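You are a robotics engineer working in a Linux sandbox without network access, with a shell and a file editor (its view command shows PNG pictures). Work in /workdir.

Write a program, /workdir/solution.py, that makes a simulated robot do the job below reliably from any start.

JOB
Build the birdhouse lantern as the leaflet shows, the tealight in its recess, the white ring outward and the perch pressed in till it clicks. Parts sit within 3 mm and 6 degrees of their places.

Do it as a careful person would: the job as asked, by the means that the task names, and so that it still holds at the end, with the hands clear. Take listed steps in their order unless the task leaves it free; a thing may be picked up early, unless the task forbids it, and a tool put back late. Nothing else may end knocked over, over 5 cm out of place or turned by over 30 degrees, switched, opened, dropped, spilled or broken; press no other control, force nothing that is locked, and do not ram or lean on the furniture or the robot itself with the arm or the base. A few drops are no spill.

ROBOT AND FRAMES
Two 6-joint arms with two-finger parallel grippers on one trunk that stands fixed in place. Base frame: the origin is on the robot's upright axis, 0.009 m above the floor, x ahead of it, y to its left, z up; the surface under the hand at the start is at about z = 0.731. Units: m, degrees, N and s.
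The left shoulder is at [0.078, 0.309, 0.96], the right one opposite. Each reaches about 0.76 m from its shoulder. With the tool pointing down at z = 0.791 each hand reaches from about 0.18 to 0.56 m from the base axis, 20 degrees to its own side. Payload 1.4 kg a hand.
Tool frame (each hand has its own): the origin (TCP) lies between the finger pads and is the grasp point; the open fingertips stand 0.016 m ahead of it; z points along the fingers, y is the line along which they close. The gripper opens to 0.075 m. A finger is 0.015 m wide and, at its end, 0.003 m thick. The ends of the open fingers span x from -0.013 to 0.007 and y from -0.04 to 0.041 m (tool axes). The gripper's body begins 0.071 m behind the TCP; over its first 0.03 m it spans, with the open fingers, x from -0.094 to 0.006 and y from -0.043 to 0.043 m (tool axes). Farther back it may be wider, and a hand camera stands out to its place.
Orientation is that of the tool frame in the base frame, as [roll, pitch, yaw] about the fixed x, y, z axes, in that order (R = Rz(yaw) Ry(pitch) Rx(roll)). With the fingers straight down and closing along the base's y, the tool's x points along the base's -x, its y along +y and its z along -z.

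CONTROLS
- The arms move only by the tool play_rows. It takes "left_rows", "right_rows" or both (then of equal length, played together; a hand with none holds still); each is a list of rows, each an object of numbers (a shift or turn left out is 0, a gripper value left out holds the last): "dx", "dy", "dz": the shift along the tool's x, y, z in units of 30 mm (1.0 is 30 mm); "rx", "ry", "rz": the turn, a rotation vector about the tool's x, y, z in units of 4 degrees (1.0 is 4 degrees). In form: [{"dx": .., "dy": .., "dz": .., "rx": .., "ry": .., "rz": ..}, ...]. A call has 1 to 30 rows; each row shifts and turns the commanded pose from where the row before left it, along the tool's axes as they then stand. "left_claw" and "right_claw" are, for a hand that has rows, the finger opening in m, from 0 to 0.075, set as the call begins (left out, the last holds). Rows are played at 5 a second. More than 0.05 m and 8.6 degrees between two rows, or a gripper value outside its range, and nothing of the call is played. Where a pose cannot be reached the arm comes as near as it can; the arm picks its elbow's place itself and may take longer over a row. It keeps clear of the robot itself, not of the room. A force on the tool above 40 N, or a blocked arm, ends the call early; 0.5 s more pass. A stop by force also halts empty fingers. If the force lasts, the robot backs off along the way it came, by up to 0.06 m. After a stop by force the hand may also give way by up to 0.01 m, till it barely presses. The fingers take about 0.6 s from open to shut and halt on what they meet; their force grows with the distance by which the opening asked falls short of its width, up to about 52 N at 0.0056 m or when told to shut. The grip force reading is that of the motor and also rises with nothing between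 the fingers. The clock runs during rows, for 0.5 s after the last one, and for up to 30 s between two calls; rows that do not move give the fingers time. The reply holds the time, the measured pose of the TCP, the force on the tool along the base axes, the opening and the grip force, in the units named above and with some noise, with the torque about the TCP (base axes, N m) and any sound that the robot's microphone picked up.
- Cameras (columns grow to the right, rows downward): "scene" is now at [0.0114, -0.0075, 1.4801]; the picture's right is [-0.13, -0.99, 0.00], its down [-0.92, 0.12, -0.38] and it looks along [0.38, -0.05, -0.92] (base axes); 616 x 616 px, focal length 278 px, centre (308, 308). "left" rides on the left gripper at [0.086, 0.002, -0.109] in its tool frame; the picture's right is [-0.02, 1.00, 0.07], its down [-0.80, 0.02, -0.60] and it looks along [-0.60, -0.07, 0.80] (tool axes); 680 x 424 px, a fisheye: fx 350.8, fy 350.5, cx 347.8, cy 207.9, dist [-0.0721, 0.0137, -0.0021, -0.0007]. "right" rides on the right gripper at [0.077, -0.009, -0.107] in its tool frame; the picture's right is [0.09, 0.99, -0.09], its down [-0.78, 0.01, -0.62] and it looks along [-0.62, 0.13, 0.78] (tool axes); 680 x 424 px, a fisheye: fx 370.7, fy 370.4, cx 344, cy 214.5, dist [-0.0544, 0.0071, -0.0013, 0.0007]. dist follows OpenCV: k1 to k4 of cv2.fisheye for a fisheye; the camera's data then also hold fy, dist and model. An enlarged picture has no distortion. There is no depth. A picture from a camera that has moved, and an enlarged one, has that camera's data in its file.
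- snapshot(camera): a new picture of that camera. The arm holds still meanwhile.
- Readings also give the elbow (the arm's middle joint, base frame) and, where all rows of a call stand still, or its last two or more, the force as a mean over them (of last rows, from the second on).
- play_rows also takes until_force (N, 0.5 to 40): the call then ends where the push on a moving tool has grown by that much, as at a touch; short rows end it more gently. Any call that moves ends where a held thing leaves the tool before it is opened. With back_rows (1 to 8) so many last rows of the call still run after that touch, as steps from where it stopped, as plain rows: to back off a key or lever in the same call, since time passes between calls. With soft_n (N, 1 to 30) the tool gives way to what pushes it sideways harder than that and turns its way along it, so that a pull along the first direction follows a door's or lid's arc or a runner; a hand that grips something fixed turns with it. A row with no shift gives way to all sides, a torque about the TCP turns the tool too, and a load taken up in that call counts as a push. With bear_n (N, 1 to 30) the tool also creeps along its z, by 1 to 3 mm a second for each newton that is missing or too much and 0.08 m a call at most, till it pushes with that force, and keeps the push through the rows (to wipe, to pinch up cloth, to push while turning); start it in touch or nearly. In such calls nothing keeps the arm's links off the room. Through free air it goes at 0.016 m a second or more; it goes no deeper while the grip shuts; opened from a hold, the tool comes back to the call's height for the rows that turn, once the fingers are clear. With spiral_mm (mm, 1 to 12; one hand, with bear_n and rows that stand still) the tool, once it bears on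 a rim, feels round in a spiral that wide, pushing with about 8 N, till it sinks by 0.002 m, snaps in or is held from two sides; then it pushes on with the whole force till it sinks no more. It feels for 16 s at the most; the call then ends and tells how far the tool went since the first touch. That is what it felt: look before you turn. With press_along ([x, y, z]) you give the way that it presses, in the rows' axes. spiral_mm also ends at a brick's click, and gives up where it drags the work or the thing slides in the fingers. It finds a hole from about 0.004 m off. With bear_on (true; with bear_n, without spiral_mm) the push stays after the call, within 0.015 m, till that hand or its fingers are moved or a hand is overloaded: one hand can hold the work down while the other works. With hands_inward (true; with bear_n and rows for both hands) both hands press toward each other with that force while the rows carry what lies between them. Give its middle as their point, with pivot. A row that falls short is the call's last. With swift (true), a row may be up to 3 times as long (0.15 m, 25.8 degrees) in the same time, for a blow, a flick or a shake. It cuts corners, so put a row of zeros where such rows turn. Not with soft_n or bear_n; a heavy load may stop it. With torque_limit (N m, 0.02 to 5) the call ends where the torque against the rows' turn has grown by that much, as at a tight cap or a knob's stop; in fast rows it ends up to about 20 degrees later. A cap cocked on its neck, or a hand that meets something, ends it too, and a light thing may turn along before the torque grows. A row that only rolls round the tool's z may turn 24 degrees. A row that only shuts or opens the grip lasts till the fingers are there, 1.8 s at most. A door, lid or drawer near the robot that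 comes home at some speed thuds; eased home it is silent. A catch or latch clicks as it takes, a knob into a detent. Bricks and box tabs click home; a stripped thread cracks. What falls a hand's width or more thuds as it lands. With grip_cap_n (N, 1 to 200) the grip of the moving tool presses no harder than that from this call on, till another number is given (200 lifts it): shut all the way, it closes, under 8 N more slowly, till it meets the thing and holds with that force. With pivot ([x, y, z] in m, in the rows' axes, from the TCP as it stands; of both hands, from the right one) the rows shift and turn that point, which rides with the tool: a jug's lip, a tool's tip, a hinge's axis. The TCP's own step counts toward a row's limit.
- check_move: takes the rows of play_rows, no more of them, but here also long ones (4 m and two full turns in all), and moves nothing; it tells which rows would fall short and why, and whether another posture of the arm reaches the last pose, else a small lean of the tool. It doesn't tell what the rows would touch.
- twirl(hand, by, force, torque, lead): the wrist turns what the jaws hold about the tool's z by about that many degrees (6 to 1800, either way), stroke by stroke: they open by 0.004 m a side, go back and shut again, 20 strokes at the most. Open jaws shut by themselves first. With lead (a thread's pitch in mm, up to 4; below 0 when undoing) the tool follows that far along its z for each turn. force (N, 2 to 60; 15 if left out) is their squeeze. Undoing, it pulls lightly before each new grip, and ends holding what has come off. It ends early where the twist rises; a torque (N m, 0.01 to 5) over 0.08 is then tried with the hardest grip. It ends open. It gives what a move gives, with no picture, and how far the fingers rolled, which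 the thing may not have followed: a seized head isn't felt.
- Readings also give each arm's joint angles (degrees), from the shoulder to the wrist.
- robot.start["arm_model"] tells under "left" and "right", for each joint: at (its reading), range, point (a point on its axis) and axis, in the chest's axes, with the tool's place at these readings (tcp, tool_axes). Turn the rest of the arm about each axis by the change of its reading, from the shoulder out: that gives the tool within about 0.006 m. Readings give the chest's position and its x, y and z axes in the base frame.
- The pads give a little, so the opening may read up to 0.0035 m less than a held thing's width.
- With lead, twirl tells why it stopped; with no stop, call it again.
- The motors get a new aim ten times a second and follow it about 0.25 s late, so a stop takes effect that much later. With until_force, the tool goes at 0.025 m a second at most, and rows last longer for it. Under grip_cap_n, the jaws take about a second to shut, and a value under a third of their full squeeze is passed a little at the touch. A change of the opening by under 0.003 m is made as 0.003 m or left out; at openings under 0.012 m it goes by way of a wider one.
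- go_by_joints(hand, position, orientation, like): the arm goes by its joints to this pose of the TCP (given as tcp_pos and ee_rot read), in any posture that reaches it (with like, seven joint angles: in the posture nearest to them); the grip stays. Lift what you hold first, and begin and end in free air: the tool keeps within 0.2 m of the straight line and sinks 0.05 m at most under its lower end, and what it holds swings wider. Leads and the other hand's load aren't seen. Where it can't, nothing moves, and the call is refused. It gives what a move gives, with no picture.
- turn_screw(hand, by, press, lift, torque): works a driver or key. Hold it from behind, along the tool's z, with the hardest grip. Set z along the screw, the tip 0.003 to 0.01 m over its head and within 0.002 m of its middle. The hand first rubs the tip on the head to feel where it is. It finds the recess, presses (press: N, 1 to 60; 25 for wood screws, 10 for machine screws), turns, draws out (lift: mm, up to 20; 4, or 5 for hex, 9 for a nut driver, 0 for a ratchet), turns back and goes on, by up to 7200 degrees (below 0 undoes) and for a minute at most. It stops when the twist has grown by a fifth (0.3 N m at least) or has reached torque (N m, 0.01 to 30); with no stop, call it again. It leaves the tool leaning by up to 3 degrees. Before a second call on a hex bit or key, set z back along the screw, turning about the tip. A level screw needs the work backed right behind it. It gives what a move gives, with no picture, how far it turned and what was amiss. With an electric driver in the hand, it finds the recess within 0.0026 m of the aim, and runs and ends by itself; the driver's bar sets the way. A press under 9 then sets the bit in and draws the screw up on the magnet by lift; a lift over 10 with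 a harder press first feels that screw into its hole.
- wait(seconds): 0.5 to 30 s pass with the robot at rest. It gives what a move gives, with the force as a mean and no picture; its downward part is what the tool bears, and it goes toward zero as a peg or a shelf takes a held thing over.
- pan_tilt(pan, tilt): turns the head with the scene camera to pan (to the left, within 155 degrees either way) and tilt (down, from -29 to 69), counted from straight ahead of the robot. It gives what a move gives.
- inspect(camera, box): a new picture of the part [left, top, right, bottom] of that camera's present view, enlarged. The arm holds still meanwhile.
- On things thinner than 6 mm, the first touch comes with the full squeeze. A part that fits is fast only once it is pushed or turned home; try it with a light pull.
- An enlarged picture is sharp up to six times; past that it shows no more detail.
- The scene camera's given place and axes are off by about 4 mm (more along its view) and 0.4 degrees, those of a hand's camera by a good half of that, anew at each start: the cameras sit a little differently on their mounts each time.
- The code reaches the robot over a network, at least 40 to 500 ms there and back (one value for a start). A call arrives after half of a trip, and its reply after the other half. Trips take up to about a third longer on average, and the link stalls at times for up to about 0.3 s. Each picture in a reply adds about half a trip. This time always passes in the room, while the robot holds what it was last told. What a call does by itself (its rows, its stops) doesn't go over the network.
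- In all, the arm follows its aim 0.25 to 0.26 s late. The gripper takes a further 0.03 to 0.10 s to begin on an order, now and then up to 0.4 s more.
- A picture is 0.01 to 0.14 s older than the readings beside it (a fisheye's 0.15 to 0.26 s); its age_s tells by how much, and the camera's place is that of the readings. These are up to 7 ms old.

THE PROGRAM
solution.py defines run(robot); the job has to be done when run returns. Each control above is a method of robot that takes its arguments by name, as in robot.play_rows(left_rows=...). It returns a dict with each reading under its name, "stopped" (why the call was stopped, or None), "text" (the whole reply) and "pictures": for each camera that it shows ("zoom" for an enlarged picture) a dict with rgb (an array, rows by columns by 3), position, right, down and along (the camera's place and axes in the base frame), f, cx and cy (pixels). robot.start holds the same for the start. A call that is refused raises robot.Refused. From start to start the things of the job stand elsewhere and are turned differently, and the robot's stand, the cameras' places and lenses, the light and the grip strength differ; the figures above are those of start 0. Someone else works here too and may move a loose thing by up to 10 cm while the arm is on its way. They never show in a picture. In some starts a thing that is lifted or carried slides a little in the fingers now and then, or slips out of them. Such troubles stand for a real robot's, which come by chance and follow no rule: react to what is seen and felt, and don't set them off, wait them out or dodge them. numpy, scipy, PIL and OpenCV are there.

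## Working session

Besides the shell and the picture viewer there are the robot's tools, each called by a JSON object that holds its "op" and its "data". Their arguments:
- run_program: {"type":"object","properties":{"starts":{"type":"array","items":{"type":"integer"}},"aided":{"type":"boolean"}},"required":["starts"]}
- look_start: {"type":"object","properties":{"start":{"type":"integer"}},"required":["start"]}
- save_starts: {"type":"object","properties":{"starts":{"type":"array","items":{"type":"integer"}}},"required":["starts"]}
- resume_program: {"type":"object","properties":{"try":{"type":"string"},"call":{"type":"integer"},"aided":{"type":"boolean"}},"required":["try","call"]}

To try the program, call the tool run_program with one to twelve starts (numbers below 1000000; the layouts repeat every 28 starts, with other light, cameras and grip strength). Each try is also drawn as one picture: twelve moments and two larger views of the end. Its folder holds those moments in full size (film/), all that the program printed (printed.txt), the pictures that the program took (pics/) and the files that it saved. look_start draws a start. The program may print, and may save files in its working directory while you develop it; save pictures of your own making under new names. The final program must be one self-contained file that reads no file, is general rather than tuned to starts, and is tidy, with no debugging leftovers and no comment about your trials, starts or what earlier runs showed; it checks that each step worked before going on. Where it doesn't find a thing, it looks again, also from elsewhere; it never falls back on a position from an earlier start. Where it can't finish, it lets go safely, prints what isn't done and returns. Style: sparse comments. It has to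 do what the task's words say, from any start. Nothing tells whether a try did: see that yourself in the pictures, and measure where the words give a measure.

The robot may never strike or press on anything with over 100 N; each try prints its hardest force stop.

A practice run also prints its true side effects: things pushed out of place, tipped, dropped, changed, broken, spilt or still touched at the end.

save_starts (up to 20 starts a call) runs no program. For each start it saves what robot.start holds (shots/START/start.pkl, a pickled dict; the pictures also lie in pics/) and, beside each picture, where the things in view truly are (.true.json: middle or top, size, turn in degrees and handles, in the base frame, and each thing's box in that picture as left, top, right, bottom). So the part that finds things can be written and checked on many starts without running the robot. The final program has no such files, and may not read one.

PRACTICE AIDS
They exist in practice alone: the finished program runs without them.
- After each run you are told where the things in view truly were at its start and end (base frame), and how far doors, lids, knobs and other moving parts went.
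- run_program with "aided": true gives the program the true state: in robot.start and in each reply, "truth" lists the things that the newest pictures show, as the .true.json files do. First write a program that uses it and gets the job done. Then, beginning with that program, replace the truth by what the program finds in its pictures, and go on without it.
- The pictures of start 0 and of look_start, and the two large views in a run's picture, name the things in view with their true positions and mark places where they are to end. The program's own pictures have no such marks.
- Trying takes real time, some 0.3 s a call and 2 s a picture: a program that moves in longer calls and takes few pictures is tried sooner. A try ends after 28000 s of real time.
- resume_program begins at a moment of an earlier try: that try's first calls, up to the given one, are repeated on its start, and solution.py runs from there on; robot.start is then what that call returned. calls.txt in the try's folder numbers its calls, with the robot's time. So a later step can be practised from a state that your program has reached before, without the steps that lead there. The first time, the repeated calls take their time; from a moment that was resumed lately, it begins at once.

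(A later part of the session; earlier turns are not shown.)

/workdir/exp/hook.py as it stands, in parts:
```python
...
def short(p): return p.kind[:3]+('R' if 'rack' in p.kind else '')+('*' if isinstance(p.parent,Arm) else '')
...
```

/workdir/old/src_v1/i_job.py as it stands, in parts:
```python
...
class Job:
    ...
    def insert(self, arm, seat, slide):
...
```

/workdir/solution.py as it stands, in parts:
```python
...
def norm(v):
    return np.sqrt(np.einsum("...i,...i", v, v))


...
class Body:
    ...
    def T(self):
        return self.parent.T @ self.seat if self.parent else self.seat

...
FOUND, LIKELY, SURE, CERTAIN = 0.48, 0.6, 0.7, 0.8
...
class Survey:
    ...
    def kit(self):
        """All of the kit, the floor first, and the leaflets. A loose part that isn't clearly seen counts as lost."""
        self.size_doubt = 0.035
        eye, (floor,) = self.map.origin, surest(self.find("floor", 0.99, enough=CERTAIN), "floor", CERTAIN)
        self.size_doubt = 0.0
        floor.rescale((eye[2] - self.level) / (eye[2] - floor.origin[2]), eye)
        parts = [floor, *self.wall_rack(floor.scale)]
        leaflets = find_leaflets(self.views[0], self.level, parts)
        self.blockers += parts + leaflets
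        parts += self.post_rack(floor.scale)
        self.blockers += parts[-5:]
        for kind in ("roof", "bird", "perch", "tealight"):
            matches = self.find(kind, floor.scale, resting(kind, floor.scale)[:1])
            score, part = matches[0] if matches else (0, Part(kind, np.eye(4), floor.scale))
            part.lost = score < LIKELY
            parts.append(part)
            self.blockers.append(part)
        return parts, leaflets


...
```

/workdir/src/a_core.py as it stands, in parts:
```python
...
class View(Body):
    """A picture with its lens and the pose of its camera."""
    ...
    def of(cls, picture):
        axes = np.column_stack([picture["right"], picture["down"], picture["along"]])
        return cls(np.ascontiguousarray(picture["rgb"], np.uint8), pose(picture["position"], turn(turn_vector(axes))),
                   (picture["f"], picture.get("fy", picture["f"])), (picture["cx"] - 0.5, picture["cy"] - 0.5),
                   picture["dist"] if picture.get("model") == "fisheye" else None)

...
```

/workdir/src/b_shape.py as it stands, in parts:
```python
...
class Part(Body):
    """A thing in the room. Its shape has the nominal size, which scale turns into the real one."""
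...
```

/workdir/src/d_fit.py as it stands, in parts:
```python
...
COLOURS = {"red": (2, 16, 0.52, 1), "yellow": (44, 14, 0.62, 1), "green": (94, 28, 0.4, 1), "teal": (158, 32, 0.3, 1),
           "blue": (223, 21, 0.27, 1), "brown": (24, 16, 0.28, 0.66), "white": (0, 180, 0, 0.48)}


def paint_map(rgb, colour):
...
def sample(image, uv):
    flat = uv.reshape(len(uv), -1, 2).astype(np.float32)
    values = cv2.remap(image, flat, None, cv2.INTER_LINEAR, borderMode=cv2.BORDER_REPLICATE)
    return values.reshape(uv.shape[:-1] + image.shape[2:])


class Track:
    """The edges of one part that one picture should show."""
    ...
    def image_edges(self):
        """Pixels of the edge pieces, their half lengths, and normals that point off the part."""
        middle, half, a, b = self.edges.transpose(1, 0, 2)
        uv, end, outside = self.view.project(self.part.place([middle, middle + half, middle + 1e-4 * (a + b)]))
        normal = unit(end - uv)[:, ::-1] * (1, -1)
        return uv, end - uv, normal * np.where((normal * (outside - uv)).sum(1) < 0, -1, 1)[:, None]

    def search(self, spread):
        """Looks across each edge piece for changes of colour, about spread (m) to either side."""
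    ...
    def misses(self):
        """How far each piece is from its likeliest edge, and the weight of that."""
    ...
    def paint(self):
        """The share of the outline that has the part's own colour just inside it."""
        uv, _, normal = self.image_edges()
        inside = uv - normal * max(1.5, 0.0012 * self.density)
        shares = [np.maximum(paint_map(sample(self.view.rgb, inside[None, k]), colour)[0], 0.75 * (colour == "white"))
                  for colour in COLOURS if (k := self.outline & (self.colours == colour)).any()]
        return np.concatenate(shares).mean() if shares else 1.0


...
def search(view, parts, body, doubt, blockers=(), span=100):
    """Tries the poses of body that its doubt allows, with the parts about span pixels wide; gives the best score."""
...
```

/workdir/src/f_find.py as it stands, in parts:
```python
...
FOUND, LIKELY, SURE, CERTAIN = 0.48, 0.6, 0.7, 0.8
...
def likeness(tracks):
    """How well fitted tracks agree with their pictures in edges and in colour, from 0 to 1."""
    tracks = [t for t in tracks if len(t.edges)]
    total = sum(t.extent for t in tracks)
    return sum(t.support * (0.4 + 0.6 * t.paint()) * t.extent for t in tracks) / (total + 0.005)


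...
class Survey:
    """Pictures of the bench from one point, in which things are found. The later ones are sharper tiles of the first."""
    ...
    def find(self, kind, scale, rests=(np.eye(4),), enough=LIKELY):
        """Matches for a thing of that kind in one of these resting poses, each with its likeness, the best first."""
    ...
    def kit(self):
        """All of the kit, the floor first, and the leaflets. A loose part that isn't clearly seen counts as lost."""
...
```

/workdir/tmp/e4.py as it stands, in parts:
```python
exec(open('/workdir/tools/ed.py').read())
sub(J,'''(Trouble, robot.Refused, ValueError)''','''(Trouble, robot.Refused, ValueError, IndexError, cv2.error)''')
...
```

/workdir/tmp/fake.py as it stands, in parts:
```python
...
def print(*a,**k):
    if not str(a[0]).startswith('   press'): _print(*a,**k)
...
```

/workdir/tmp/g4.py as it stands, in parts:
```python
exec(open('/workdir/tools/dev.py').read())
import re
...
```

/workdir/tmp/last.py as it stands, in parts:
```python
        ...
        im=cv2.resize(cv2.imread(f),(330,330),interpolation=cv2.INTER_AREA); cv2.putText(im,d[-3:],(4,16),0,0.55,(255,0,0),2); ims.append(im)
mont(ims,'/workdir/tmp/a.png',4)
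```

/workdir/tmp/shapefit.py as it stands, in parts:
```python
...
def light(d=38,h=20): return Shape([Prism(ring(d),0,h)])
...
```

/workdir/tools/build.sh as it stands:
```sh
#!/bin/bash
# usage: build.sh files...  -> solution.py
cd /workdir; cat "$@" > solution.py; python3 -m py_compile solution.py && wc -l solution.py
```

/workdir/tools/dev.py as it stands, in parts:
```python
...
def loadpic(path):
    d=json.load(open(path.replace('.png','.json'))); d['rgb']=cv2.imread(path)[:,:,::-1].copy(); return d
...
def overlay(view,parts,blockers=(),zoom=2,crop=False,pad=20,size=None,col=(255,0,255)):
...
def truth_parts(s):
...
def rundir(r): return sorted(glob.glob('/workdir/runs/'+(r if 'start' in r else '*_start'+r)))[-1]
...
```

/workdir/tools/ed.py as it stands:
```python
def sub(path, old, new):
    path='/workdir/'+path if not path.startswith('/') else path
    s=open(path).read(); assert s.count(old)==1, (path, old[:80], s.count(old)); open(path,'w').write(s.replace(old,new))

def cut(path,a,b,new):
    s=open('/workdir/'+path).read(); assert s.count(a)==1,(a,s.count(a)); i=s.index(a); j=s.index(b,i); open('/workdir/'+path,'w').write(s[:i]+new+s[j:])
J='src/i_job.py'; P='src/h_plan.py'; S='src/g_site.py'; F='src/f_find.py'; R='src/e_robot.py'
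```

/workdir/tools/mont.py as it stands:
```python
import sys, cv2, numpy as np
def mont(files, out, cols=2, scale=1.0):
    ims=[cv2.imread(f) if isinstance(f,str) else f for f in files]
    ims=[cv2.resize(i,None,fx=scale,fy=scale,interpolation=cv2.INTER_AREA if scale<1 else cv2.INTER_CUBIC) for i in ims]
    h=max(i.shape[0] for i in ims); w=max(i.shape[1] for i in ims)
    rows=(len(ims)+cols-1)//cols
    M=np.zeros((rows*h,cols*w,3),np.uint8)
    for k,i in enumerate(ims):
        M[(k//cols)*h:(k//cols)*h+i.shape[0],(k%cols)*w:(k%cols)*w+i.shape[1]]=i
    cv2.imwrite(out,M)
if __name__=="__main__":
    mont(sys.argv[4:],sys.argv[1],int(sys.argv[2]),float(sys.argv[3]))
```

```bash
cd /workdir; ls runs/077_start607/pics/*.png | sed 's/.*\///' | tr '\n' ' '; cat > tmp/k1.py <<'EOF'
exec(open('/workdir/tools/dev.py').read())
d='runs/077_start607/pics/'
F=sorted(glob.glob(d+'*.png')); ims=[]
for i,f in enumerate(F):
    if 'scene' in f and '000_' not in f:
        views=[View.of(loadpic(g)) for g in F[i:i+7]]
        s=Survey(views,0.74,[Part('plate',np.eye(4))]); s.size_doubt=0.035
        M=s.find('floor',0.99,enough=CERTAIN)
        print(f[-13:],[(round(q,2),(p.middle*1000).round().tolist()) for q,p in M[:4]])
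        p=M[0][1]; ts=[t for v in s.tiles if len((t:=Track(v,p,[p])).edges)]
        for t in ts: t.search(0.0004); t.misses()
        print('   ',[(round(t.support,2),round(t.paint(),2),round(t.extent,2)) for t in ts])
        t=max(ts,key=lambda t:t.extent); uv,_,n=t.image_edges(); px=sample(t.view.rgb,(uv-n*max(1.5,0.0012*t.density))[None,t.outline])
        print('   hsv quantiles',np.quantile(cv2.cvtColor(px.astype('f4')/255,cv2.COLOR_RGB2HSV)[0],[.1,.5,.9],axis=0).round(2).tolist())
        if not ims: ims=[overlay(s.map,[p],size=1000),overlay(t.view,[p],crop=True,size=690)]
mont(ims,'tmp/a.png',2)
EOF
python3 tmp/k1.py
```

```text
000_left.png 000_right.png 000_scene.png 004_scene.png 005_zoom.png 006_zoom.png 007_zoom.png 008_zoom.png 009_zoom.png 010_zoom.png 013_scene.png 014_zoom.png 015_zoom.png 016_zoom.png 017_zoom.png 018_zoom.png 019_zoom.png 022_scene.png 023_zoom.png 024_zoom.png 025_zoom.png 026_zoom.png 027_zoom.png 028_zoom.png 004_scene.png [(np.float64(0.51), [270.0, 33.0, 739.0]), (np.float64(0.51), [270.0, 33.0, 739.0]), (np.float64(0.37), [466.0, 146.0, 699.0]), (np.float64(0.37), [465.0, 146.0, 700.0])]
    [(np.float64(0.99), np.float32(0.19), np.float64(1.18))]
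   hsv quantiles [[30.0, 0.11, 0.21], [33.33, 0.19, 0.49], [60.0, 0.29, 0.55]]
013_scene.png [(np.float64(0.5), [270.0, 32.0, 740.0]), (np.float64(0.5), [270.0, 31.0, 740.0]), (np.float64(0.31), [470.0, 144.0, 692.0]), (np.float64(0.31), [469.0, 144.0, 693.0])]
    [(np.float64(0.99), np.float32(0.15), np.float64(1.03)), (np.float64(1.0), np.float32(0.24), np.float64(0.27))]
   hsv quantiles [[30.0, 0.11, 0.2], [33.1, 0.18, 0.48], [60.0, 0.3, 0.53]]
022_scene.png [(np.float64(0.51), [270.0, 34.0, 739.0]), (np.float64(0.51), [270.0, 34.0, 739.0]), (np.float64(0.43), [528.0, -156.0, 747.0]), (np.float64(0.43), [528.0, -156.0, 748.0])]
    [(np.float64(0.99), np.float32(0.18), np.float64(1.17))]
   hsv quantiles [[30.0, 0.11, 0.21], [33.75, 0.19, 0.49], [60.0, 0.3, 0.55]]
```

View /workdir/tmp/a.png

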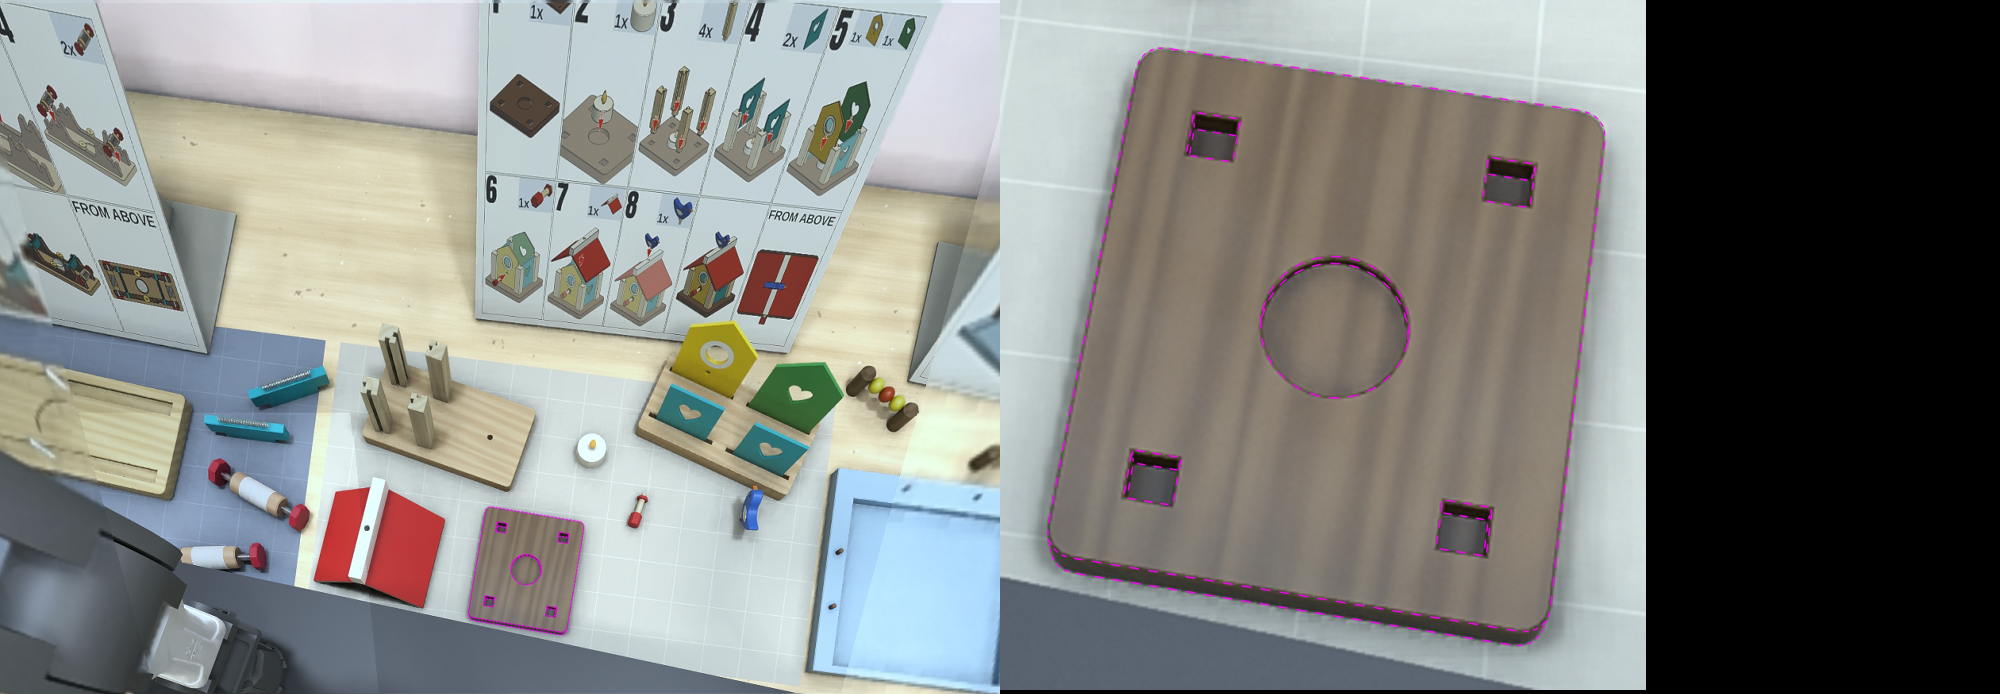

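```bash
cd /workdir && cp solution.py old/solution_v17.py && cat > tmp/e5.py <<'EOF'
exec(open('/workdir/tools/ed.py').read())
D='src/d_fit.py'
sub(D,'''"white": (0, 180, 0, 0.48)}
''','''"white": (0, 180, 0, 0.48)}
DULL = ("brown", "white")
''')
sub(D,'''        """The share of the outline that has the part's own colour just inside it."""
''','''        """The share of the outline that has the part's own colour just inside it. Dull colours vary with the light."""
''')
sub(D,'''0.75 * (colour == "white"))''','''0.75 * (colour in DULL))''')
sub(F,'''enough=CERTAIN), "floor", CERTAIN)''','''enough=CERTAIN), "floor", SURE)''')
EOF
python3 tmp/e5.py; grep -n '"brown"' src/*.py | cut -c1-150; cat > tmp/k2.py <<'EOF'
exec(open('/workdir/tools/dev.py').read())
R={f.split('start')[1].split('/')[0]:f for f in sorted(glob.glob('runs/0[5-7]*/pics/004_scene.png')) if os.path.exists(f.replace('004_scene','010_zoom'))}
for n,f in sorted(R.items())[int(sys.argv[1])::2]:
    try: views=[View.of(loadpic(g)) for g in [f]+[f.replace('004_scene','%03d_zoom'%k) for k in range(5,11)]]
    except Exception: continue
    s=Survey(views,0.74,[Part('plate',np.eye(4))]); s.size_doubt=0.035
    M=s.find('floor',0.99,enough=2); t=truth_parts(int(n))
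    t=(t[0] if isinstance(t,tuple) else t)['floor']
    ok=lambda p:norm((p.origin-t.origin)[:2])<0.02 and abs(p.T[:3,0]@t.T[:3,0])>0.998
    p=M[0][1]; DULL=('white',); ts=[t_ for v in s.tiles if len((t_:=Track(v,p,[p])).edges)]; paint=max(ts,key=lambda t:t.extent).paint(); DULL=('white','brown')
    print(n,ok(p),'%.2f %.2f %.2f'%(M[0][0],max([q for q,p in M if not ok(p)],default=0),paint),flush=True)
EOF
(timeout 500 python3 tmp/k2.py 0 > tmp/k2a.txt 2>&1 & timeout 500 python3 tmp/k2.py 1 > tmp/k2b.txt 2>&1; wait); cat tmp/k2?.txt | wc -l; grep -vc True tmp/k2?.txt; echo lowest true; cat tmp/k2?.txt | sort -k3 | head -5; echo highest false; cat tmp/k2?.txt | sort -r -k4 | head -5; echo lowest paint; cat tmp/k2?.txt | sort -k5 | head -6
```

```text
src/c_kit.py:49:    "floor": Shape([Prism(oblong(150, 134, 7), 0, 16, "brown")],
src/d_fit.py:7:           "blue": (223, 21, 0.27, 1), "brown": (24, 16, 0.28, 0.66), "white": (0, 180, 0, 0.48)}
src/d_fit.py:8:DULL = ("brown", "white")
src/f_find.py:6:PATCHES = {"floor": ("brown", 0.12), "roof": ("red", 0.12), "bird": ("blue", 0.022), "perch": ("red", 0.015),
26
tmp/k2a.txt:4
tmp/k2b.txt:5
lowest true
607 True 0.84 0.53 0.18
603 False 0.93 0.93 0.93
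533 True 0.97 0.65 0.98
516 True 0.98 0.47 1.00
558 True 0.98 0.54 1.00
highest false
610 False 0.99 0.99 1.00
570 False 0.99 0.99 1.00
547 False 0.99 0.99 1.00
609 False 0.98 0.98 1.00
608 False 0.98 0.98 1.00
lowest paint
607 True 0.84 0.53 0.18
603 False 0.93 0.93 0.93
533 True 0.97 0.65 0.98
536 False 0.98 0.98 0.99
516 True 0.98 0.47 1.00
517 True 0.99 0.59 1.00
```

```bash
cd /workdir && sed -n '/^def truth_parts/,/^def load_look/p' tools/dev.py | tail -14 | cut -c1-200; grep -v True tmp/k2?.txt; sed -i "s/flush=True)/(1000*(p.origin-t.origin)).round(),round(np.degrees(np.arccos(min(abs(p.T[:3,0]@t.T[:3,0]),1))),1),round(p.scale,3),round(t.scale,3),flush=True)/" tmp/k2.py; sed -i 's/ok=lambda p:norm((p.origin-t.origin)\[:2\])<0.02/ok=lambda p:norm(unit(p.origin-s.map.origin)-unit(t.origin-s.map.origin))<0.03/' tmp/k2.py; (timeout 500 python3 tmp/k2.py 0 > tmp/k2a.txt 2>&1 & timeout 500 python3 tmp/k2.py 1 > tmp/k2b.txt 2>&1; wait); cat tmp/k2?.txt | sort
```

```text
                    idx=[key[t.part.kind][e.tobytes()] for e in t.edges]; f=lambda P:(t.view.project(t.part.place(P))*t.normal).sum(1)
                    for k in range(n): a[:,k]=(f(t.edges[:,0]+dE[t.part.kind][k][idx]*0.01)-f(t.edges[:,0]))/0.01
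                A.append(a)
            J=np.vstack(J);A=np.vstack(A); miss,w=np.hstack([t.misses() for t in ts])
            Hb=np.linalg.inv(block_diag(*D.values()))+J.T@(J*w[:,None]); C=A.T@(J*w[:,None])
            H+=A.T@(A*w[:,None])-C@np.linalg.solve(Hb,C.T); g+=A.T@(w*miss)
        x=np.linalg.solve(H,g)
        for k,name in enumerate(free): par[name]+=np.clip(x[k],-2,2)
    sd=np.sqrt(np.diag(np.linalg.inv(H)))
    print(' '.join('%s=%.2f(%.2f)'%(k,par[k],sd[i]) for i,k in enumerate(free)),np.round(sups,2))
    return par,sups
exec(open('/workdir/exp/hook.py').read())
def rundir(r): return sorted(glob.glob('/workdir/runs/'+(r if 'start' in r else '*_start'+r)))[-1]
def load_look(r,n): return thaw(pickle.load(open(rundir(r)+'/look%03d.pkl'%int(n),'rb')),{})
tmp/k2a.txt:536 False 0.98 0.98 0.99
tmp/k2a.txt:606 False 0.98 0.98 1.00
tmp/k2a.txt:608 False 0.98 0.98 1.00
tmp/k2a.txt:610 False 0.99 0.99 1.00
tmp/k2b.txt:532 False 0.98 0.98 1.00
tmp/k2b.txt:547 False 0.99 0.99 1.00
tmp/k2b.txt:570 False 0.99 0.99 1.00
tmp/k2b.txt:603 False 0.93 0.93 0.93
tmp/k2b.txt:609 False 0.98 0.98 1.00
516 True 0.98 0.47 1.00 [  9.   6. -33.] 0.4 0.99 0.961
517 True 0.99 0.59 1.00 [-6. -3. 33.] 0.1 0.99 1.035
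531 True 0.98 0.59 1.00 [-11.   4.  19.] 0.3 0.99 1.035
532 True 0.98 0.68 1.00 [-27.  10.  49.] 0.5 0.99 1.067
533 True 0.97 0.65 0.98 [-15.  -7.  54.] 0.3 0.99 1.07
534 True 0.99 0.76 1.00 [  7.  -2. -26.] 0.4 0.99 0.961
536 True 0.98 0.57 0.99 [ 16. -12. -42.] 0.5 0.99 0.94
547 True 0.99 0.64 1.00 [-29.   4.  48.] 0.3 0.99 1.06
550 True 0.98 0.66 1.00 [-16.   4.  20.] 0.1 0.99 1.035
553 True 0.98 0.69 1.00 [ 14.  -1. -24.] 0.1 0.99 0.958
556 True 0.98 0.75 1.00 [ 12.  -3. -29.] 0.1 0.99 0.972
558 True 0.98 0.54 1.00 [-2.  0. -2.] 0.0 0.99 0.986
566 True 0.99 0.64 1.00 [ 10.   1. -15.] 0.6 0.99 0.979
570 True 0.99 0.50 1.00 [ 21.   3. -39.] 0.3 0.99 0.951
600 True 0.99 0.62 1.00 [ 10.  -1. -20.] 0.9 0.99 0.961
601 True 0.98 0.63 1.00 [-9. -3. 30.] 0.0 0.99 1.035
602 True 0.98 0.63 1.00 [  6.   9. -10.] 0.2 0.99 0.975
603 True 0.93 0.59 0.93 [-33.   5.  44.] 0.4 0.99 1.06
604 True 0.99 0.72 1.00 [ 18.  -5. -39.] 0.1 0.99 0.947
605 True 0.98 0.71 1.00 [ 1.  3. -3.] 0.1 0.99 0.997
606 True 0.98 0.65 1.00 [-30.   0.  26.] 0.3 0.99 1.035
607 True 0.84 0.53 0.18 [-3. -1. -2.] 0.3 0.99 0.986
608 True 0.98 0.68 1.00 [-24.   8.  36.] 0.3 0.99 1.042
609 True 0.98 0.68 1.00 [ 20.  -9. -37.] 0.0 0.99 0.958
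610 True 0.99 0.68 1.00 [ 31.   7. -66.] 0.8 0.99 0.933
611 True 0.99 0.78 1.00 [-1. -8. -8.] 0.2 0.99 0.993
```

```bash
cd /workdir && python3 - <<'EOF'
exec(open('/workdir/tools/ed.py').read())
sub(F,'''enough=CERTAIN), "floor", SURE)''','''enough=CERTAIN), "floor", CERTAIN)''')
EOF
diff -r src old/src_v17; cat > tmp/k3.py <<'EOF'
exec(open('/workdir/tools/dev.py').read())
for n in sys.argv[1:]:
    f=rundir(n)+'/pics/004_scene.png'
    views=[View.of(loadpic(g)) for g in [f]+[f.replace('004_scene','%03d_zoom'%k) for k in range(5,11)]]
    s=Survey(views,0.74,[Part('plate',np.eye(4))]); parts,L=s.kit(); out=[]
    for p in parts:
        ts=[t for v in s.tiles if len((t:=Track(v,p,parts)).edges)]
        for t in ts: t.search(0.0004); t.misses()
        out.append('%s%.0f/%.0f'%(short(p),100*likeness(ts),100*max(ts,key=lambda t:t.extent).paint()))
    print(n,len(L),*out,flush=True)
EOF
(timeout 400 python3 tmp/k3.py 607 608 600 601 602 603 & timeout 400 python3 tmp/k3.py 609 610 611 604 605 606; wait); for n in 608 609 610; do echo $n $(grep snapshot runs/077_start$n/calls.txt | cut -d' ' -f1); done
```

```text
diff -r src/d_fit.py old/src_v17/d_fit.py
8d7
< DULL = ("brown", "white")
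95c94
<         """The share of the outline that has the part's own colour just inside it. Dull colours vary with the light."""
---
>         """The share of the outline that has the part's own colour just inside it."""
98c97
<         shares = [np.maximum(paint_map(sample(self.view.rgb, inside[None, k]), colour)[0], 0.75 * (colour in DULL))
---
>         shares = [np.maximum(paint_map(sample(self.view.rgb, inside[None, k]), colour)[0], 0.75 * (colour == "white"))
609 3 flo98/100 walR83/100 gab90/97 ent94/98 low95/100 low94/100 posR97/100 pos94/100 pos96/100 pos90/100 pos91/100 roo85/88 bir77/71 per87/89 tea82/85
607 3 flo84/75 walR88/100 gab76/71 ent88/84 low91/97 low92/100 posR98/100 pos88/100 pos93/100 pos93/100 pos94/100 roo84/92 bir91/100 per88/93 tea84/86
610 2 flo99/100 walR95/100 gab78/89 ent95/97 low69/68 low71/70 posR97/100 pos92/100 pos91/100 pos88/100 pos90/100 roo93/93 bir77/69 per89/92 tea81/82
608 3 flo98/100 walR82/100 gab88/95 ent95/97 low72/67 low82/100 posR97/100 pos92/100 pos88/100 pos96/100 pos93/100 roo93/91 bir74/60 per90/94 tea85/89
611 2 flo99/100 walR83/100 gab83/92 ent91/87 low71/75 low90/100 posR98/100 pos92/100 pos95/100 pos90/100 pos93/100 roo92/91 bir82/75 per91/96 tea84/89
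600 2 flo99/100 walR92/100 gab82/92 ent85/86 low74/76 low74/86 posR97/100 pos95/100 pos92/100 pos92/100 pos97/100 roo97/92 bir78/67 per90/99 tea82/87
601 2 flo98/100 walR83/100 gab90/97 ent86/87 low89/85 low69/67 posR96/100 pos88/100 pos92/100 pos91/100 pos94/100 roo92/90 bir92/92 per90/92 tea78/89
604 3 flo99/100 walR92/100 gab92/100 ent98/100 low90/100 low93/100 posR98/100 pos97/100 pos91/100 pos97/100 pos91/100 roo90/92 bir97/100 per95/96 tea85/87
602 3 flo97/100 walR93/100 gab90/92 ent88/82 low60/47 low87/87 posR97/100 pos96/100 pos88/100 pos87/100 pos84/100 roo92/89 bir80/75 per90/94 tea82/90
605 1 flo98/100 walR91/100 gab92/98 ent91/97 low89/91 low73/67 posR94/100 pos94/100 pos89/100 pos97/100 pos98/100 roo96/93 bir95/100 per92/96 tea82/82
603 2 flo92/94 walR88/100 gab86/97 ent79/77 low75/69 low72/74 posR97/100 pos97/100 pos88/100 pos92/100 pos88/100 roo85/91 bir75/67 per80/76 tea83/88
606 3 flo98/100 walR98/100 gab84/94 ent85/78 low65/59 low80/86 posR97/100 pos93/100 pos97/100 pos93/100 pos98/100 roo91/90 bir80/72 per93/97 tea87/92
608 3 263 727
609 3 92 649 818
610 3 40 270 402 573 603 771
```

```bash
cd /workdir && python3 - <<'EOF'
import sys,glob,cv2
sys.path.insert(0,'/workdir/tools'); from mont import mont
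ims=[]
for n,c in ((608,263),(609,649),(610,603)):
    no=lambda f:int(f.split('/')[-1].split('_')[0])
    for f in sorted((f for f in glob.glob(f'runs/077_start{n}/pics/*_zoom.png') if no(f)<c),key=no)[-5:]:
        im=cv2.resize(cv2.imread(f),(290,290),interpolation=cv2.INTER_AREA); cv2.putText(im,f'{n}/{no(f)}',(4,16),0,0.55,(255,0,0),2); ims.append(im)
mont(ims,'/workdir/tmp/a.png',5)
EOF
```

```text
(no output)
```

View /workdir/tmp/a.png

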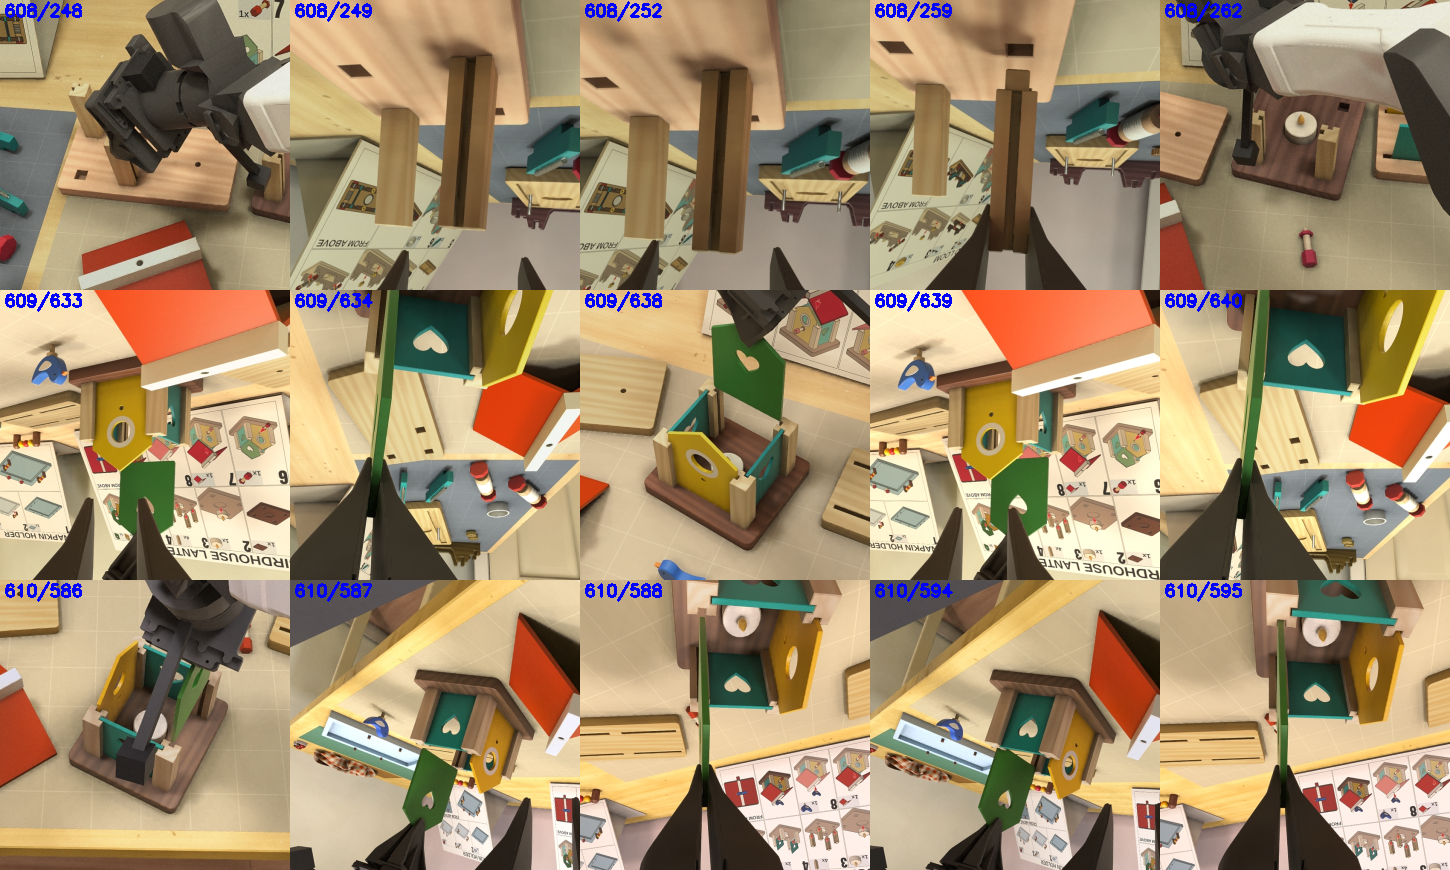

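```bash
cd /workdir && python3 - <<'EOF'
import sys,glob,cv2
sys.path.insert(0,'/workdir/tools'); from mont import mont
ims=[]
for n,k in ((608,2),(609,3),(610,6)):
    no=lambda f:int(f.split('/')[-1].split('_')[0])
    S=sorted(map(no,glob.glob(f'runs/077_start{n}/pics/*_scene.png'))); print(S); c=S[k]
    for f in sorted((f for f in glob.glob(f'runs/077_start{n}/pics/*_zoom.png') if no(f)<c),key=no)[-5:]:
        im=cv2.resize(cv2.imread(f),(290,290),interpolation=cv2.INTER_AREA); cv2.putText(im,f'{n}/{no(f)}',(4,16),0,0.55,(255,0,0),2); ims.append(im)
mont(ims,'/workdir/tmp/a.png',5)
EOF
```

```text
[0, 4, 296, 778]
[0, 4, 109, 696, 869]
[0, 4, 49, 300, 439, 616, 647, 819]
```

View /workdir/tmp/a.png

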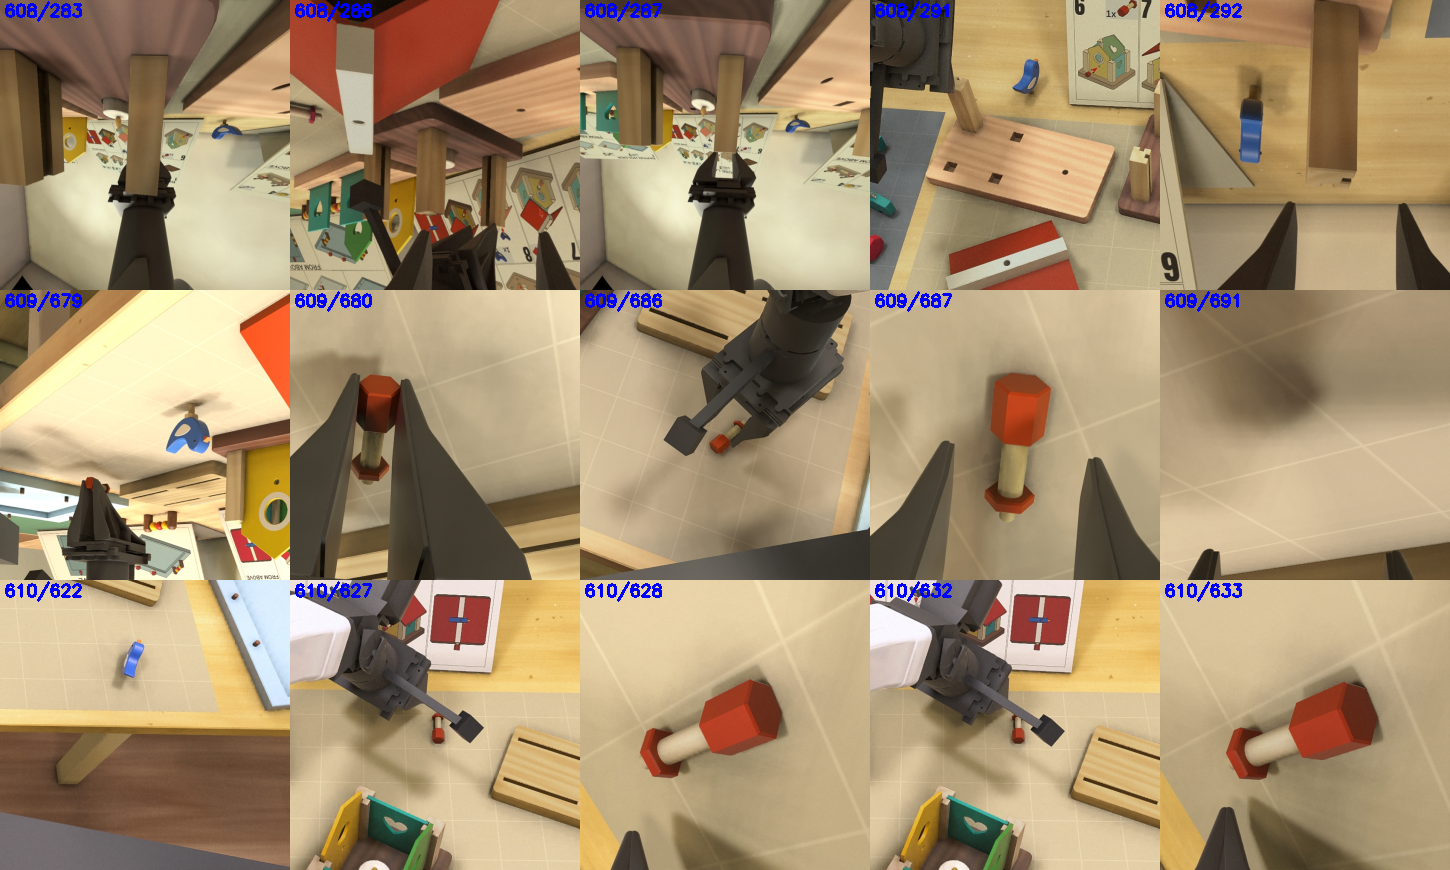

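```bash
cd /workdir && tools/build.sh src/*.py; awk 'length>130' solution.py; python3 -c "import solution" && diff solution.py old/solution_v17.py; cp -r src old/src_v18; md5sum solution.py
```

```text
2836 solution.py
518d517
< DULL = ("brown", "white")
605c604
<         """The share of the outline that has the part's own colour just inside it. Dull colours vary with the light."""
---
>         """The share of the outline that has the part's own colour just inside it."""
608c607
<         shares = [np.maximum(paint_map(sample(self.view.rgb, inside[None, k]), colour)[0], 0.75 * (colour in DULL))
---
>         shares = [np.maximum(paint_map(sample(self.view.rgb, inside[None, k]), colour)[0], 0.75 * (colour == "white"))
a09c232dce10f65f88f3a768194209f4  solution.py
```

{"op": "run_program", "data": {"starts": [607,612,613,614,615,616]}}

```text
start 607: the program ran to its end; ended at 709 s after 578 calls; force stops 0; side effects: none; picture: runs/078_start607/film.png
truly, at the start (base frame, m): birdhouse floor middle [0.273, 0.034, 0.742], turned -177.0 degrees; corner post middle [0.419, 0.256, 0.783], turned -89.0 degrees; corner post middle [0.483, 0.247, 0.783], turned -1.0 degrees; corner post middle [0.411, 0.197, 0.783], turned 178.0 degrees; corner post middle [0.476, 0.189, 0.783], turned 173.0 degrees; entrance wall middle [0.556, -0.139, 0.8], turned -103.0 degrees; low wall middle [0.494, -0.125, 0.778], turned 77.0 degrees; low wall middle [0.47, -0.233, 0.778], turned 77.0 degrees; gable wall middle [0.531, -0.247, 0.8], turned -103.0 degrees; roof middle [0.262, 0.231, 0.771], turned 88.0 degrees; wooden bird middle [0.399, -0.235, 0.758], turned 10.0 degrees; battery tealight middle [0.447, -0.017, 0.752], turned 122.0 degrees;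 perch middle [0.386, -0.096, 0.741], turned -98.0 degrees; napkin holder middle [0.366, -0.484, 0.748], turned -85.0 degrees; warp roller middle [0.202, 0.441, 0.749], turned 13.0 degrees; warp roller middle [0.296, 0.397, 0.749], turned -17.0 degrees
truly, at the end (base frame, m): birdhouse floor middle [0.273, 0.038, 0.742], turned -177.0 degrees; corner post middle [0.319, 0.082, 0.783], turned 6.0 degrees; corner post middle [0.226, -0.006, 0.783], turned -175.0 degrees; corner post middle [0.324, 0.0, 0.783], turned -89.0 degrees; entrance wall middle [0.274, -0.003, 0.811], turned 3.0 degrees; low wall middle [0.223, 0.036, 0.789], turned 94.0 degrees; low wall middle [0.322, 0.041, 0.789], turned 93.0 degrees; gable wall middle [0.27, 0.079, 0.811], turned -177.0 degrees; roof middle [0.272, 0.038, 0.856], turned 3.0 degrees; wooden bird middle [0.267, 0.038, 0.906], turned 3.0 degrees; battery tealight middle [0.272, 0.038, 0.763], turned -51.0 degrees; perch middle [0.275, -0.021, 0.789], turned 3.0 degrees; bead cup middle [0.153, 0.621, 0.744], turned -38.0 degrees; warp roller middle [0.202, 0.441, 0.749], turned 13.0 degrees; thumb nut middle [0.231, 0.676, 0.741], turned -125.0 degrees; warp roller middle [0.296, 0.397, 0.749], turned -17.0 degrees
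Setback: the gable wall has shifted
The lantern is built.

start 612: the program ran to its end; ended at 1343 s after 858 calls; force stops 0; side effects: none; picture: runs/078_start612/film.png
truly, at the start (base frame, m): birdhouse floor middle [0.455, -0.072, 0.756], turned -46.0 degrees; corner post middle [0.619, 0.136, 0.797], turned 83.0 degrees; corner post middle [0.682, 0.128, 0.797], turned 173.0 degrees; corner post middle [0.611, 0.078, 0.797], turned -179.0 degrees; corner post middle [0.675, 0.07, 0.797], turned 166.0 degrees; entrance wall middle [0.445, -0.378, 0.813], turned -112.0 degrees; low wall middle [0.43, -0.254, 0.792], turned 68.0 degrees; low wall middle [0.389, -0.355, 0.792], turned 68.0 degrees; gable wall middle [0.486, -0.277, 0.813], turned -112.0 degrees; roof middle [0.476, 0.135, 0.785], turned -117.0 degrees; wooden bird middle [0.32, -0.061, 0.772], turned -152.0 degrees; battery tealight middle [0.601, -0.135, 0.766], turned 148.0 degrees; perch middle [0.368, -0.181, 0.755], turned -94.0 degrees; wall rack middle [0.439, -0.317, 0.757], turned -112.0 degrees; leaflet middle [0.681, -0.341, 0.881], turned -118.0 degrees; bead handle middle [0.381, -0.526, 0.766], turned -80.0 degrees
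truly, at the end (base frame, m): birdhouse floor middle [0.458, -0.069, 0.756], turned -44.0 degrees; corner post middle [0.465, -0.132, 0.797], turned -135.0 degrees; corner post middle [0.395, -0.064, 0.797], turned 138.0 degrees; entrance wall middle [0.43, -0.098, 0.824], turned -44.0 degrees; low wall middle [0.424, -0.034, 0.802], turned 46.0 degrees; low wall middle [0.494, -0.102, 0.802], turned 46.0 degrees; gable wall middle [0.487, -0.04, 0.824], turned 136.0 degrees; roof middle [0.459, -0.068, 0.869], turned 136.0 degrees; wooden bird middle [0.455, -0.065, 0.917], turned -45.0 degrees; battery tealight middle [0.458, -0.068, 0.777], turned 114.0 degrees; perch middle [0.418, -0.111, 0.802], turned -44.0 degrees; napkin holder middle [0.15, -0.483, 0.762], turned -126.0 degrees; bead handle middle [0.272, -0.673, 0.766], turned -32.0 degrees; bead handle middle [0.381, -0.526, 0.766], turned -80.0 degrees
The lantern is built.

start 613: the program ran to its end; ended at 947 s after 684 calls; force stops 0; side effects: none; picture: runs/078_start613/film.png
truly, at the start (base frame, m): birdhouse floor middle [0.501, -0.07, 0.744], turned -130.0 degrees; corner post middle [0.53, 0.083, 0.79], turned 111.0 degrees; corner post middle [0.498, 0.147, 0.79], turned 123.0 degrees; corner post middle [0.588, 0.113, 0.79], turned -153.0 degrees; corner post middle [0.556, 0.177, 0.79], turned 118.0 degrees; entrance wall middle [0.485, -0.259, 0.808], turned -119.0 degrees; low wall middle [0.425, -0.226, 0.784], turned -118.0 degrees; low wall middle [0.366, -0.331, 0.784], turned 61.0 degrees; gable wall middle [0.427, -0.365, 0.808], turned -119.0 degrees; roof middle [0.709, 0.014, 0.776], turned 69.0 degrees; wooden bird middle [0.444, 0.037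, 0.761], turned 52.0 degrees; battery tealight middle [0.524, -0.415, 0.755], turned 178.0 degrees; perch middle [0.306, -0.012, 0.743], turned -121.0 degrees; bead handle middle [0.236, -0.532, 0.752], turned -30.0 degrees; bead handle middle [0.344, -0.468, 0.752], turned -3.0 degrees; napkin holder middle [0.127, -0.396, 0.748], turned -132.0 degrees
truly, at the end (base frame, m): birdhouse floor middle [0.531, -0.099, 0.744], turned -128.0 degrees; corner post middle [0.6, -0.084, 0.79], turned -40.0 degrees; corner post middle [0.528, -0.028, 0.79], turned 55.0 degrees; corner post middle [0.534, -0.17, 0.79], turned -125.0 degrees; corner post middle [0.462, -0.114, 0.79], turned 140.0 degrees; entrance wall middle [0.495, -0.071, 0.819], turned -128.0 degrees; low wall middle [0.497, -0.142, 0.796], turned 141.0 degrees; gable wall middle [0.566, -0.126, 0.819], turned -128.0 degrees; roof middle [0.531, -0.099, 0.87], turned 52.0 degrees; wooden bird middle [0.534, -0.095, 0.924], turned -128.0 degrees; battery tealight middle [0.53, -0.099, 0.767], turned 59.0 degrees; perch middle [0.479, -0.059, 0.795], turned -128.0 degrees; bead handle middle [0.236, -0.532, 0.752], turned -30.0 degrees; napkin holder middle [0.127, -0.396, 0.748], turned -132.0 degrees; bead handle middle [0.344, -0.468, 0.752], turned -3.0 degrees; leaflet middle [0.224, -0.821, 0.86], turned -131.0 degrees
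The lantern is built.

start 614: the program ran to its end; ended at 1232 s after 947 calls; force stops 0; side effects: none; picture: runs/078_start614/film.png
truly, at the start (base frame, m): birdhouse floor middle [0.341, -0.016, 0.755], turned 88.0 degrees; corner post middle [0.496, 0.281, 0.796], turned 109.0 degrees; corner post middle [0.557, 0.302, 0.796], turned -161.0 degrees; corner post middle [0.515, 0.225, 0.796], turned -166.0 degrees; corner post middle [0.577, 0.246, 0.796], turned -161.0 degrees; entrance wall middle [0.575, -0.2, 0.813], turned -100.0 degrees; low wall middle [0.513, -0.189, 0.791], turned 80.0 degrees; low wall middle [0.494, -0.298, 0.791], turned 80.0 degrees; gable wall middle [0.556, -0.309, 0.813], turned -100.0 degrees; roof middle [0.387, 0.192, 0.784], turned -83.0 degrees; wooden bird middle [0.526, 0.024, 0.771], turned 6.0 degrees; battery tealight middle [0.779, 0.181, 0.765], turned 104.0 degrees; perch middle [0.484, -0.019, 0.754], turned -125.0 degrees; warp roller middle [0.365, 0.462, 0.763], turned -20.0 degrees; bead cup middle [0.378, 0.621, 0.758], turned -51.0 degrees; warp roller middle [0.447, 0.45, 0.763], turned -11.0 degrees
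truly, at the end (base frame, m): birdhouse floor middle [0.344, -0.09, 0.755], turned 66.0 degrees; corner post middle [0.286, -0.118, 0.796], turned 154.0 degrees; corner post middle [0.326, -0.028, 0.796], turned 69.0 degrees; entrance wall middle [0.381, -0.107, 0.824], turned 66.0 degrees; low wall middle [0.365, -0.044, 0.802], turned -24.0 degrees; low wall middle [0.324, -0.135, 0.802], turned -24.0 degrees; gable wall middle [0.306, -0.073, 0.824], turned -114.0 degrees; roof middle [0.344, -0.09, 0.869], turned -114.0 degrees; wooden bird middle [0.342, -0.094, 0.919], turned 65.0 degrees; perch middle [0.398, -0.114, 0.802], turned 66.0 degrees; warp roller middle [0.365, 0.462, 0.763], turned -20.0 degrees; napkin holder middle [0.352, -0.495, 0.76], turned -96.0 degrees; bead cup middle [0.378, 0.621, 0.758], turned -51.0 degrees; thumb nut middle [0.383, 0.714, 0.754], turned -67.0 degrees
Setback: the tealight does not go in
The lantern is built.

start 615: the program ran to its end; ended at 768 s after 560 calls; force stops 0; side effects: none; picture: runs/078_start615/film.png
truly, at the start (base frame, m): birdhouse floor middle [0.336, -0.038, 0.758], turned 163.0 degrees; corner post middle [0.493, 0.291, 0.801], turned 81.0 degrees; corner post middle [0.56, 0.281, 0.801], turned 171.0 degrees; corner post middle [0.483, 0.23, 0.801], turned 81.0 degrees; corner post middle [0.55, 0.219, 0.801], turned 171.0 degrees; entrance wall middle [0.548, -0.081, 0.819], turned -98.0 degrees; low wall middle [0.483, -0.072, 0.796], turned 82.0 degrees; low wall middle [0.467, -0.187, 0.796], turned 82.0 degrees; gable wall middle [0.533, -0.196, 0.819], turned -98.0 degrees; roof middle [0.355, 0.176, 0.788], turned -87.0 degrees; wooden bird middle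 [0.572, 0.376, 0.774], turned -81.0 degrees; battery tealight middle [0.261, -0.244, 0.769], turned 73.0 degrees; perch middle [0.326, -0.176, 0.757], turned -101.0 degrees; warp roller middle [0.279, 0.371, 0.766], turned 22.0 degrees; warp roller middle [0.382, 0.382, 0.766], turned -7.0 degrees; bead cup middle [0.274, 0.618, 0.76], turned -53.0 degrees
truly, at the end (base frame, m): birdhouse floor middle [0.338, -0.034, 0.758], turned 163.0 degrees; corner post middle [0.401, -0.007, 0.801], turned -16.0 degrees; entrance wall middle [0.326, -0.076, 0.83], turned -17.0 degrees; low wall middle [0.289, -0.018, 0.807], turned 73.0 degrees; low wall middle [0.388, -0.049, 0.807], turned 73.0 degrees; gable wall middle [0.35, 0.007, 0.83], turned 163.0 degrees; roof middle [0.338, -0.035, 0.878], turned 164.0 degrees; wooden bird middle [0.333, -0.034, 0.93], turned -16.0 degrees; perch middle [0.321, -0.094, 0.807], turned -17.0 degrees; bead cup middle [0.274, 0.618, 0.76], turned -53.0 degrees; warp roller middle [0.279, 0.371, 0.766], turned 22.0 degrees; napkin holder middle [0.359, -0.489, 0.763], turned -89.0 degrees; thumb nut middle [0.317, 0.719, 0.757], turned -53.0 degrees; warp roller middle [0.382, 0.382, 0.766], turned -7.0 degrees; thumb nut middle [0.312, 0.769, 0.757], turned -90.0 degrees
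Setback: the gable wall has shifted
The lantern is built.

start 616: the program ran to its end; ended at 1383 s after 821 calls; force stops 0; side effects: none; picture: runs/078_start616/film.png
truly, at the start (base frame, m): birdhouse floor middle [0.311, -0.108, 0.74], turned 170.0 degrees; corner post middle [0.56, 0.193, 0.785], turned 153.0 degrees; corner post middle [0.625, 0.167, 0.785], turned 159.0 degrees; corner post middle [0.537, 0.134, 0.785], turned 69.0 degrees; corner post middle [0.602, 0.108, 0.785], turned 162.0 degrees; entrance wall middle [0.544, -0.217, 0.802], turned -112.0 degrees; low wall middle [0.481, -0.191, 0.779], turned 68.0 degrees; low wall middle [0.436, -0.302, 0.779], turned 68.0 degrees; gable wall middle [0.499, -0.327, 0.802], turned -112.0 degrees; roof middle [0.367, 0.125, 0.771], turned -35.0 degrees; wooden bird middle [0.588, -0.051, 0.757], turned -135.0 degrees; battery tealight middle [0.311, -0.298, 0.751], turned 70.0 degrees; perch middle [0.327, -0.216, 0.738], turned -100.0 degrees; warp roller middle [0.344, 0.355, 0.747], turned 22.0 degrees; bead cup middle [0.382, 0.517, 0.742], turned -46.0 degrees; warp roller middle [0.426, 0.345, 0.747], turned 19.0 degrees
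truly, at the end (base frame, m): birdhouse floor middle [0.346, -0.111, 0.74], turned 148.0 degrees; entrance wall middle [0.37, -0.074, 0.814], turned 148.0 degrees; low wall middle [0.391, -0.139, 0.791], turned 58.0 degrees; low wall middle [0.301, -0.083, 0.791], turned 58.0 degrees; gable wall middle [0.322, -0.148, 0.814], turned 148.0 degrees; roof middle [0.346, -0.111, 0.863], turned -32.0 degrees; wooden bird middle [0.351, -0.114, 0.917], turned 148.0 degrees; battery tealight middle [0.345, -0.111, 0.762], turned -137.0 degrees; perch middle [0.38, -0.057, 0.791], turned -32.0 degrees; napkin holder middle [0.315, -0.53, 0.745], turned -96.0 degrees; bead cup middle [0.382, 0.517, 0.742], turned -46.0 degrees; warp roller middle [0.344, 0.355, 0.747], turned 22.0 degrees
The lantern is built.
```

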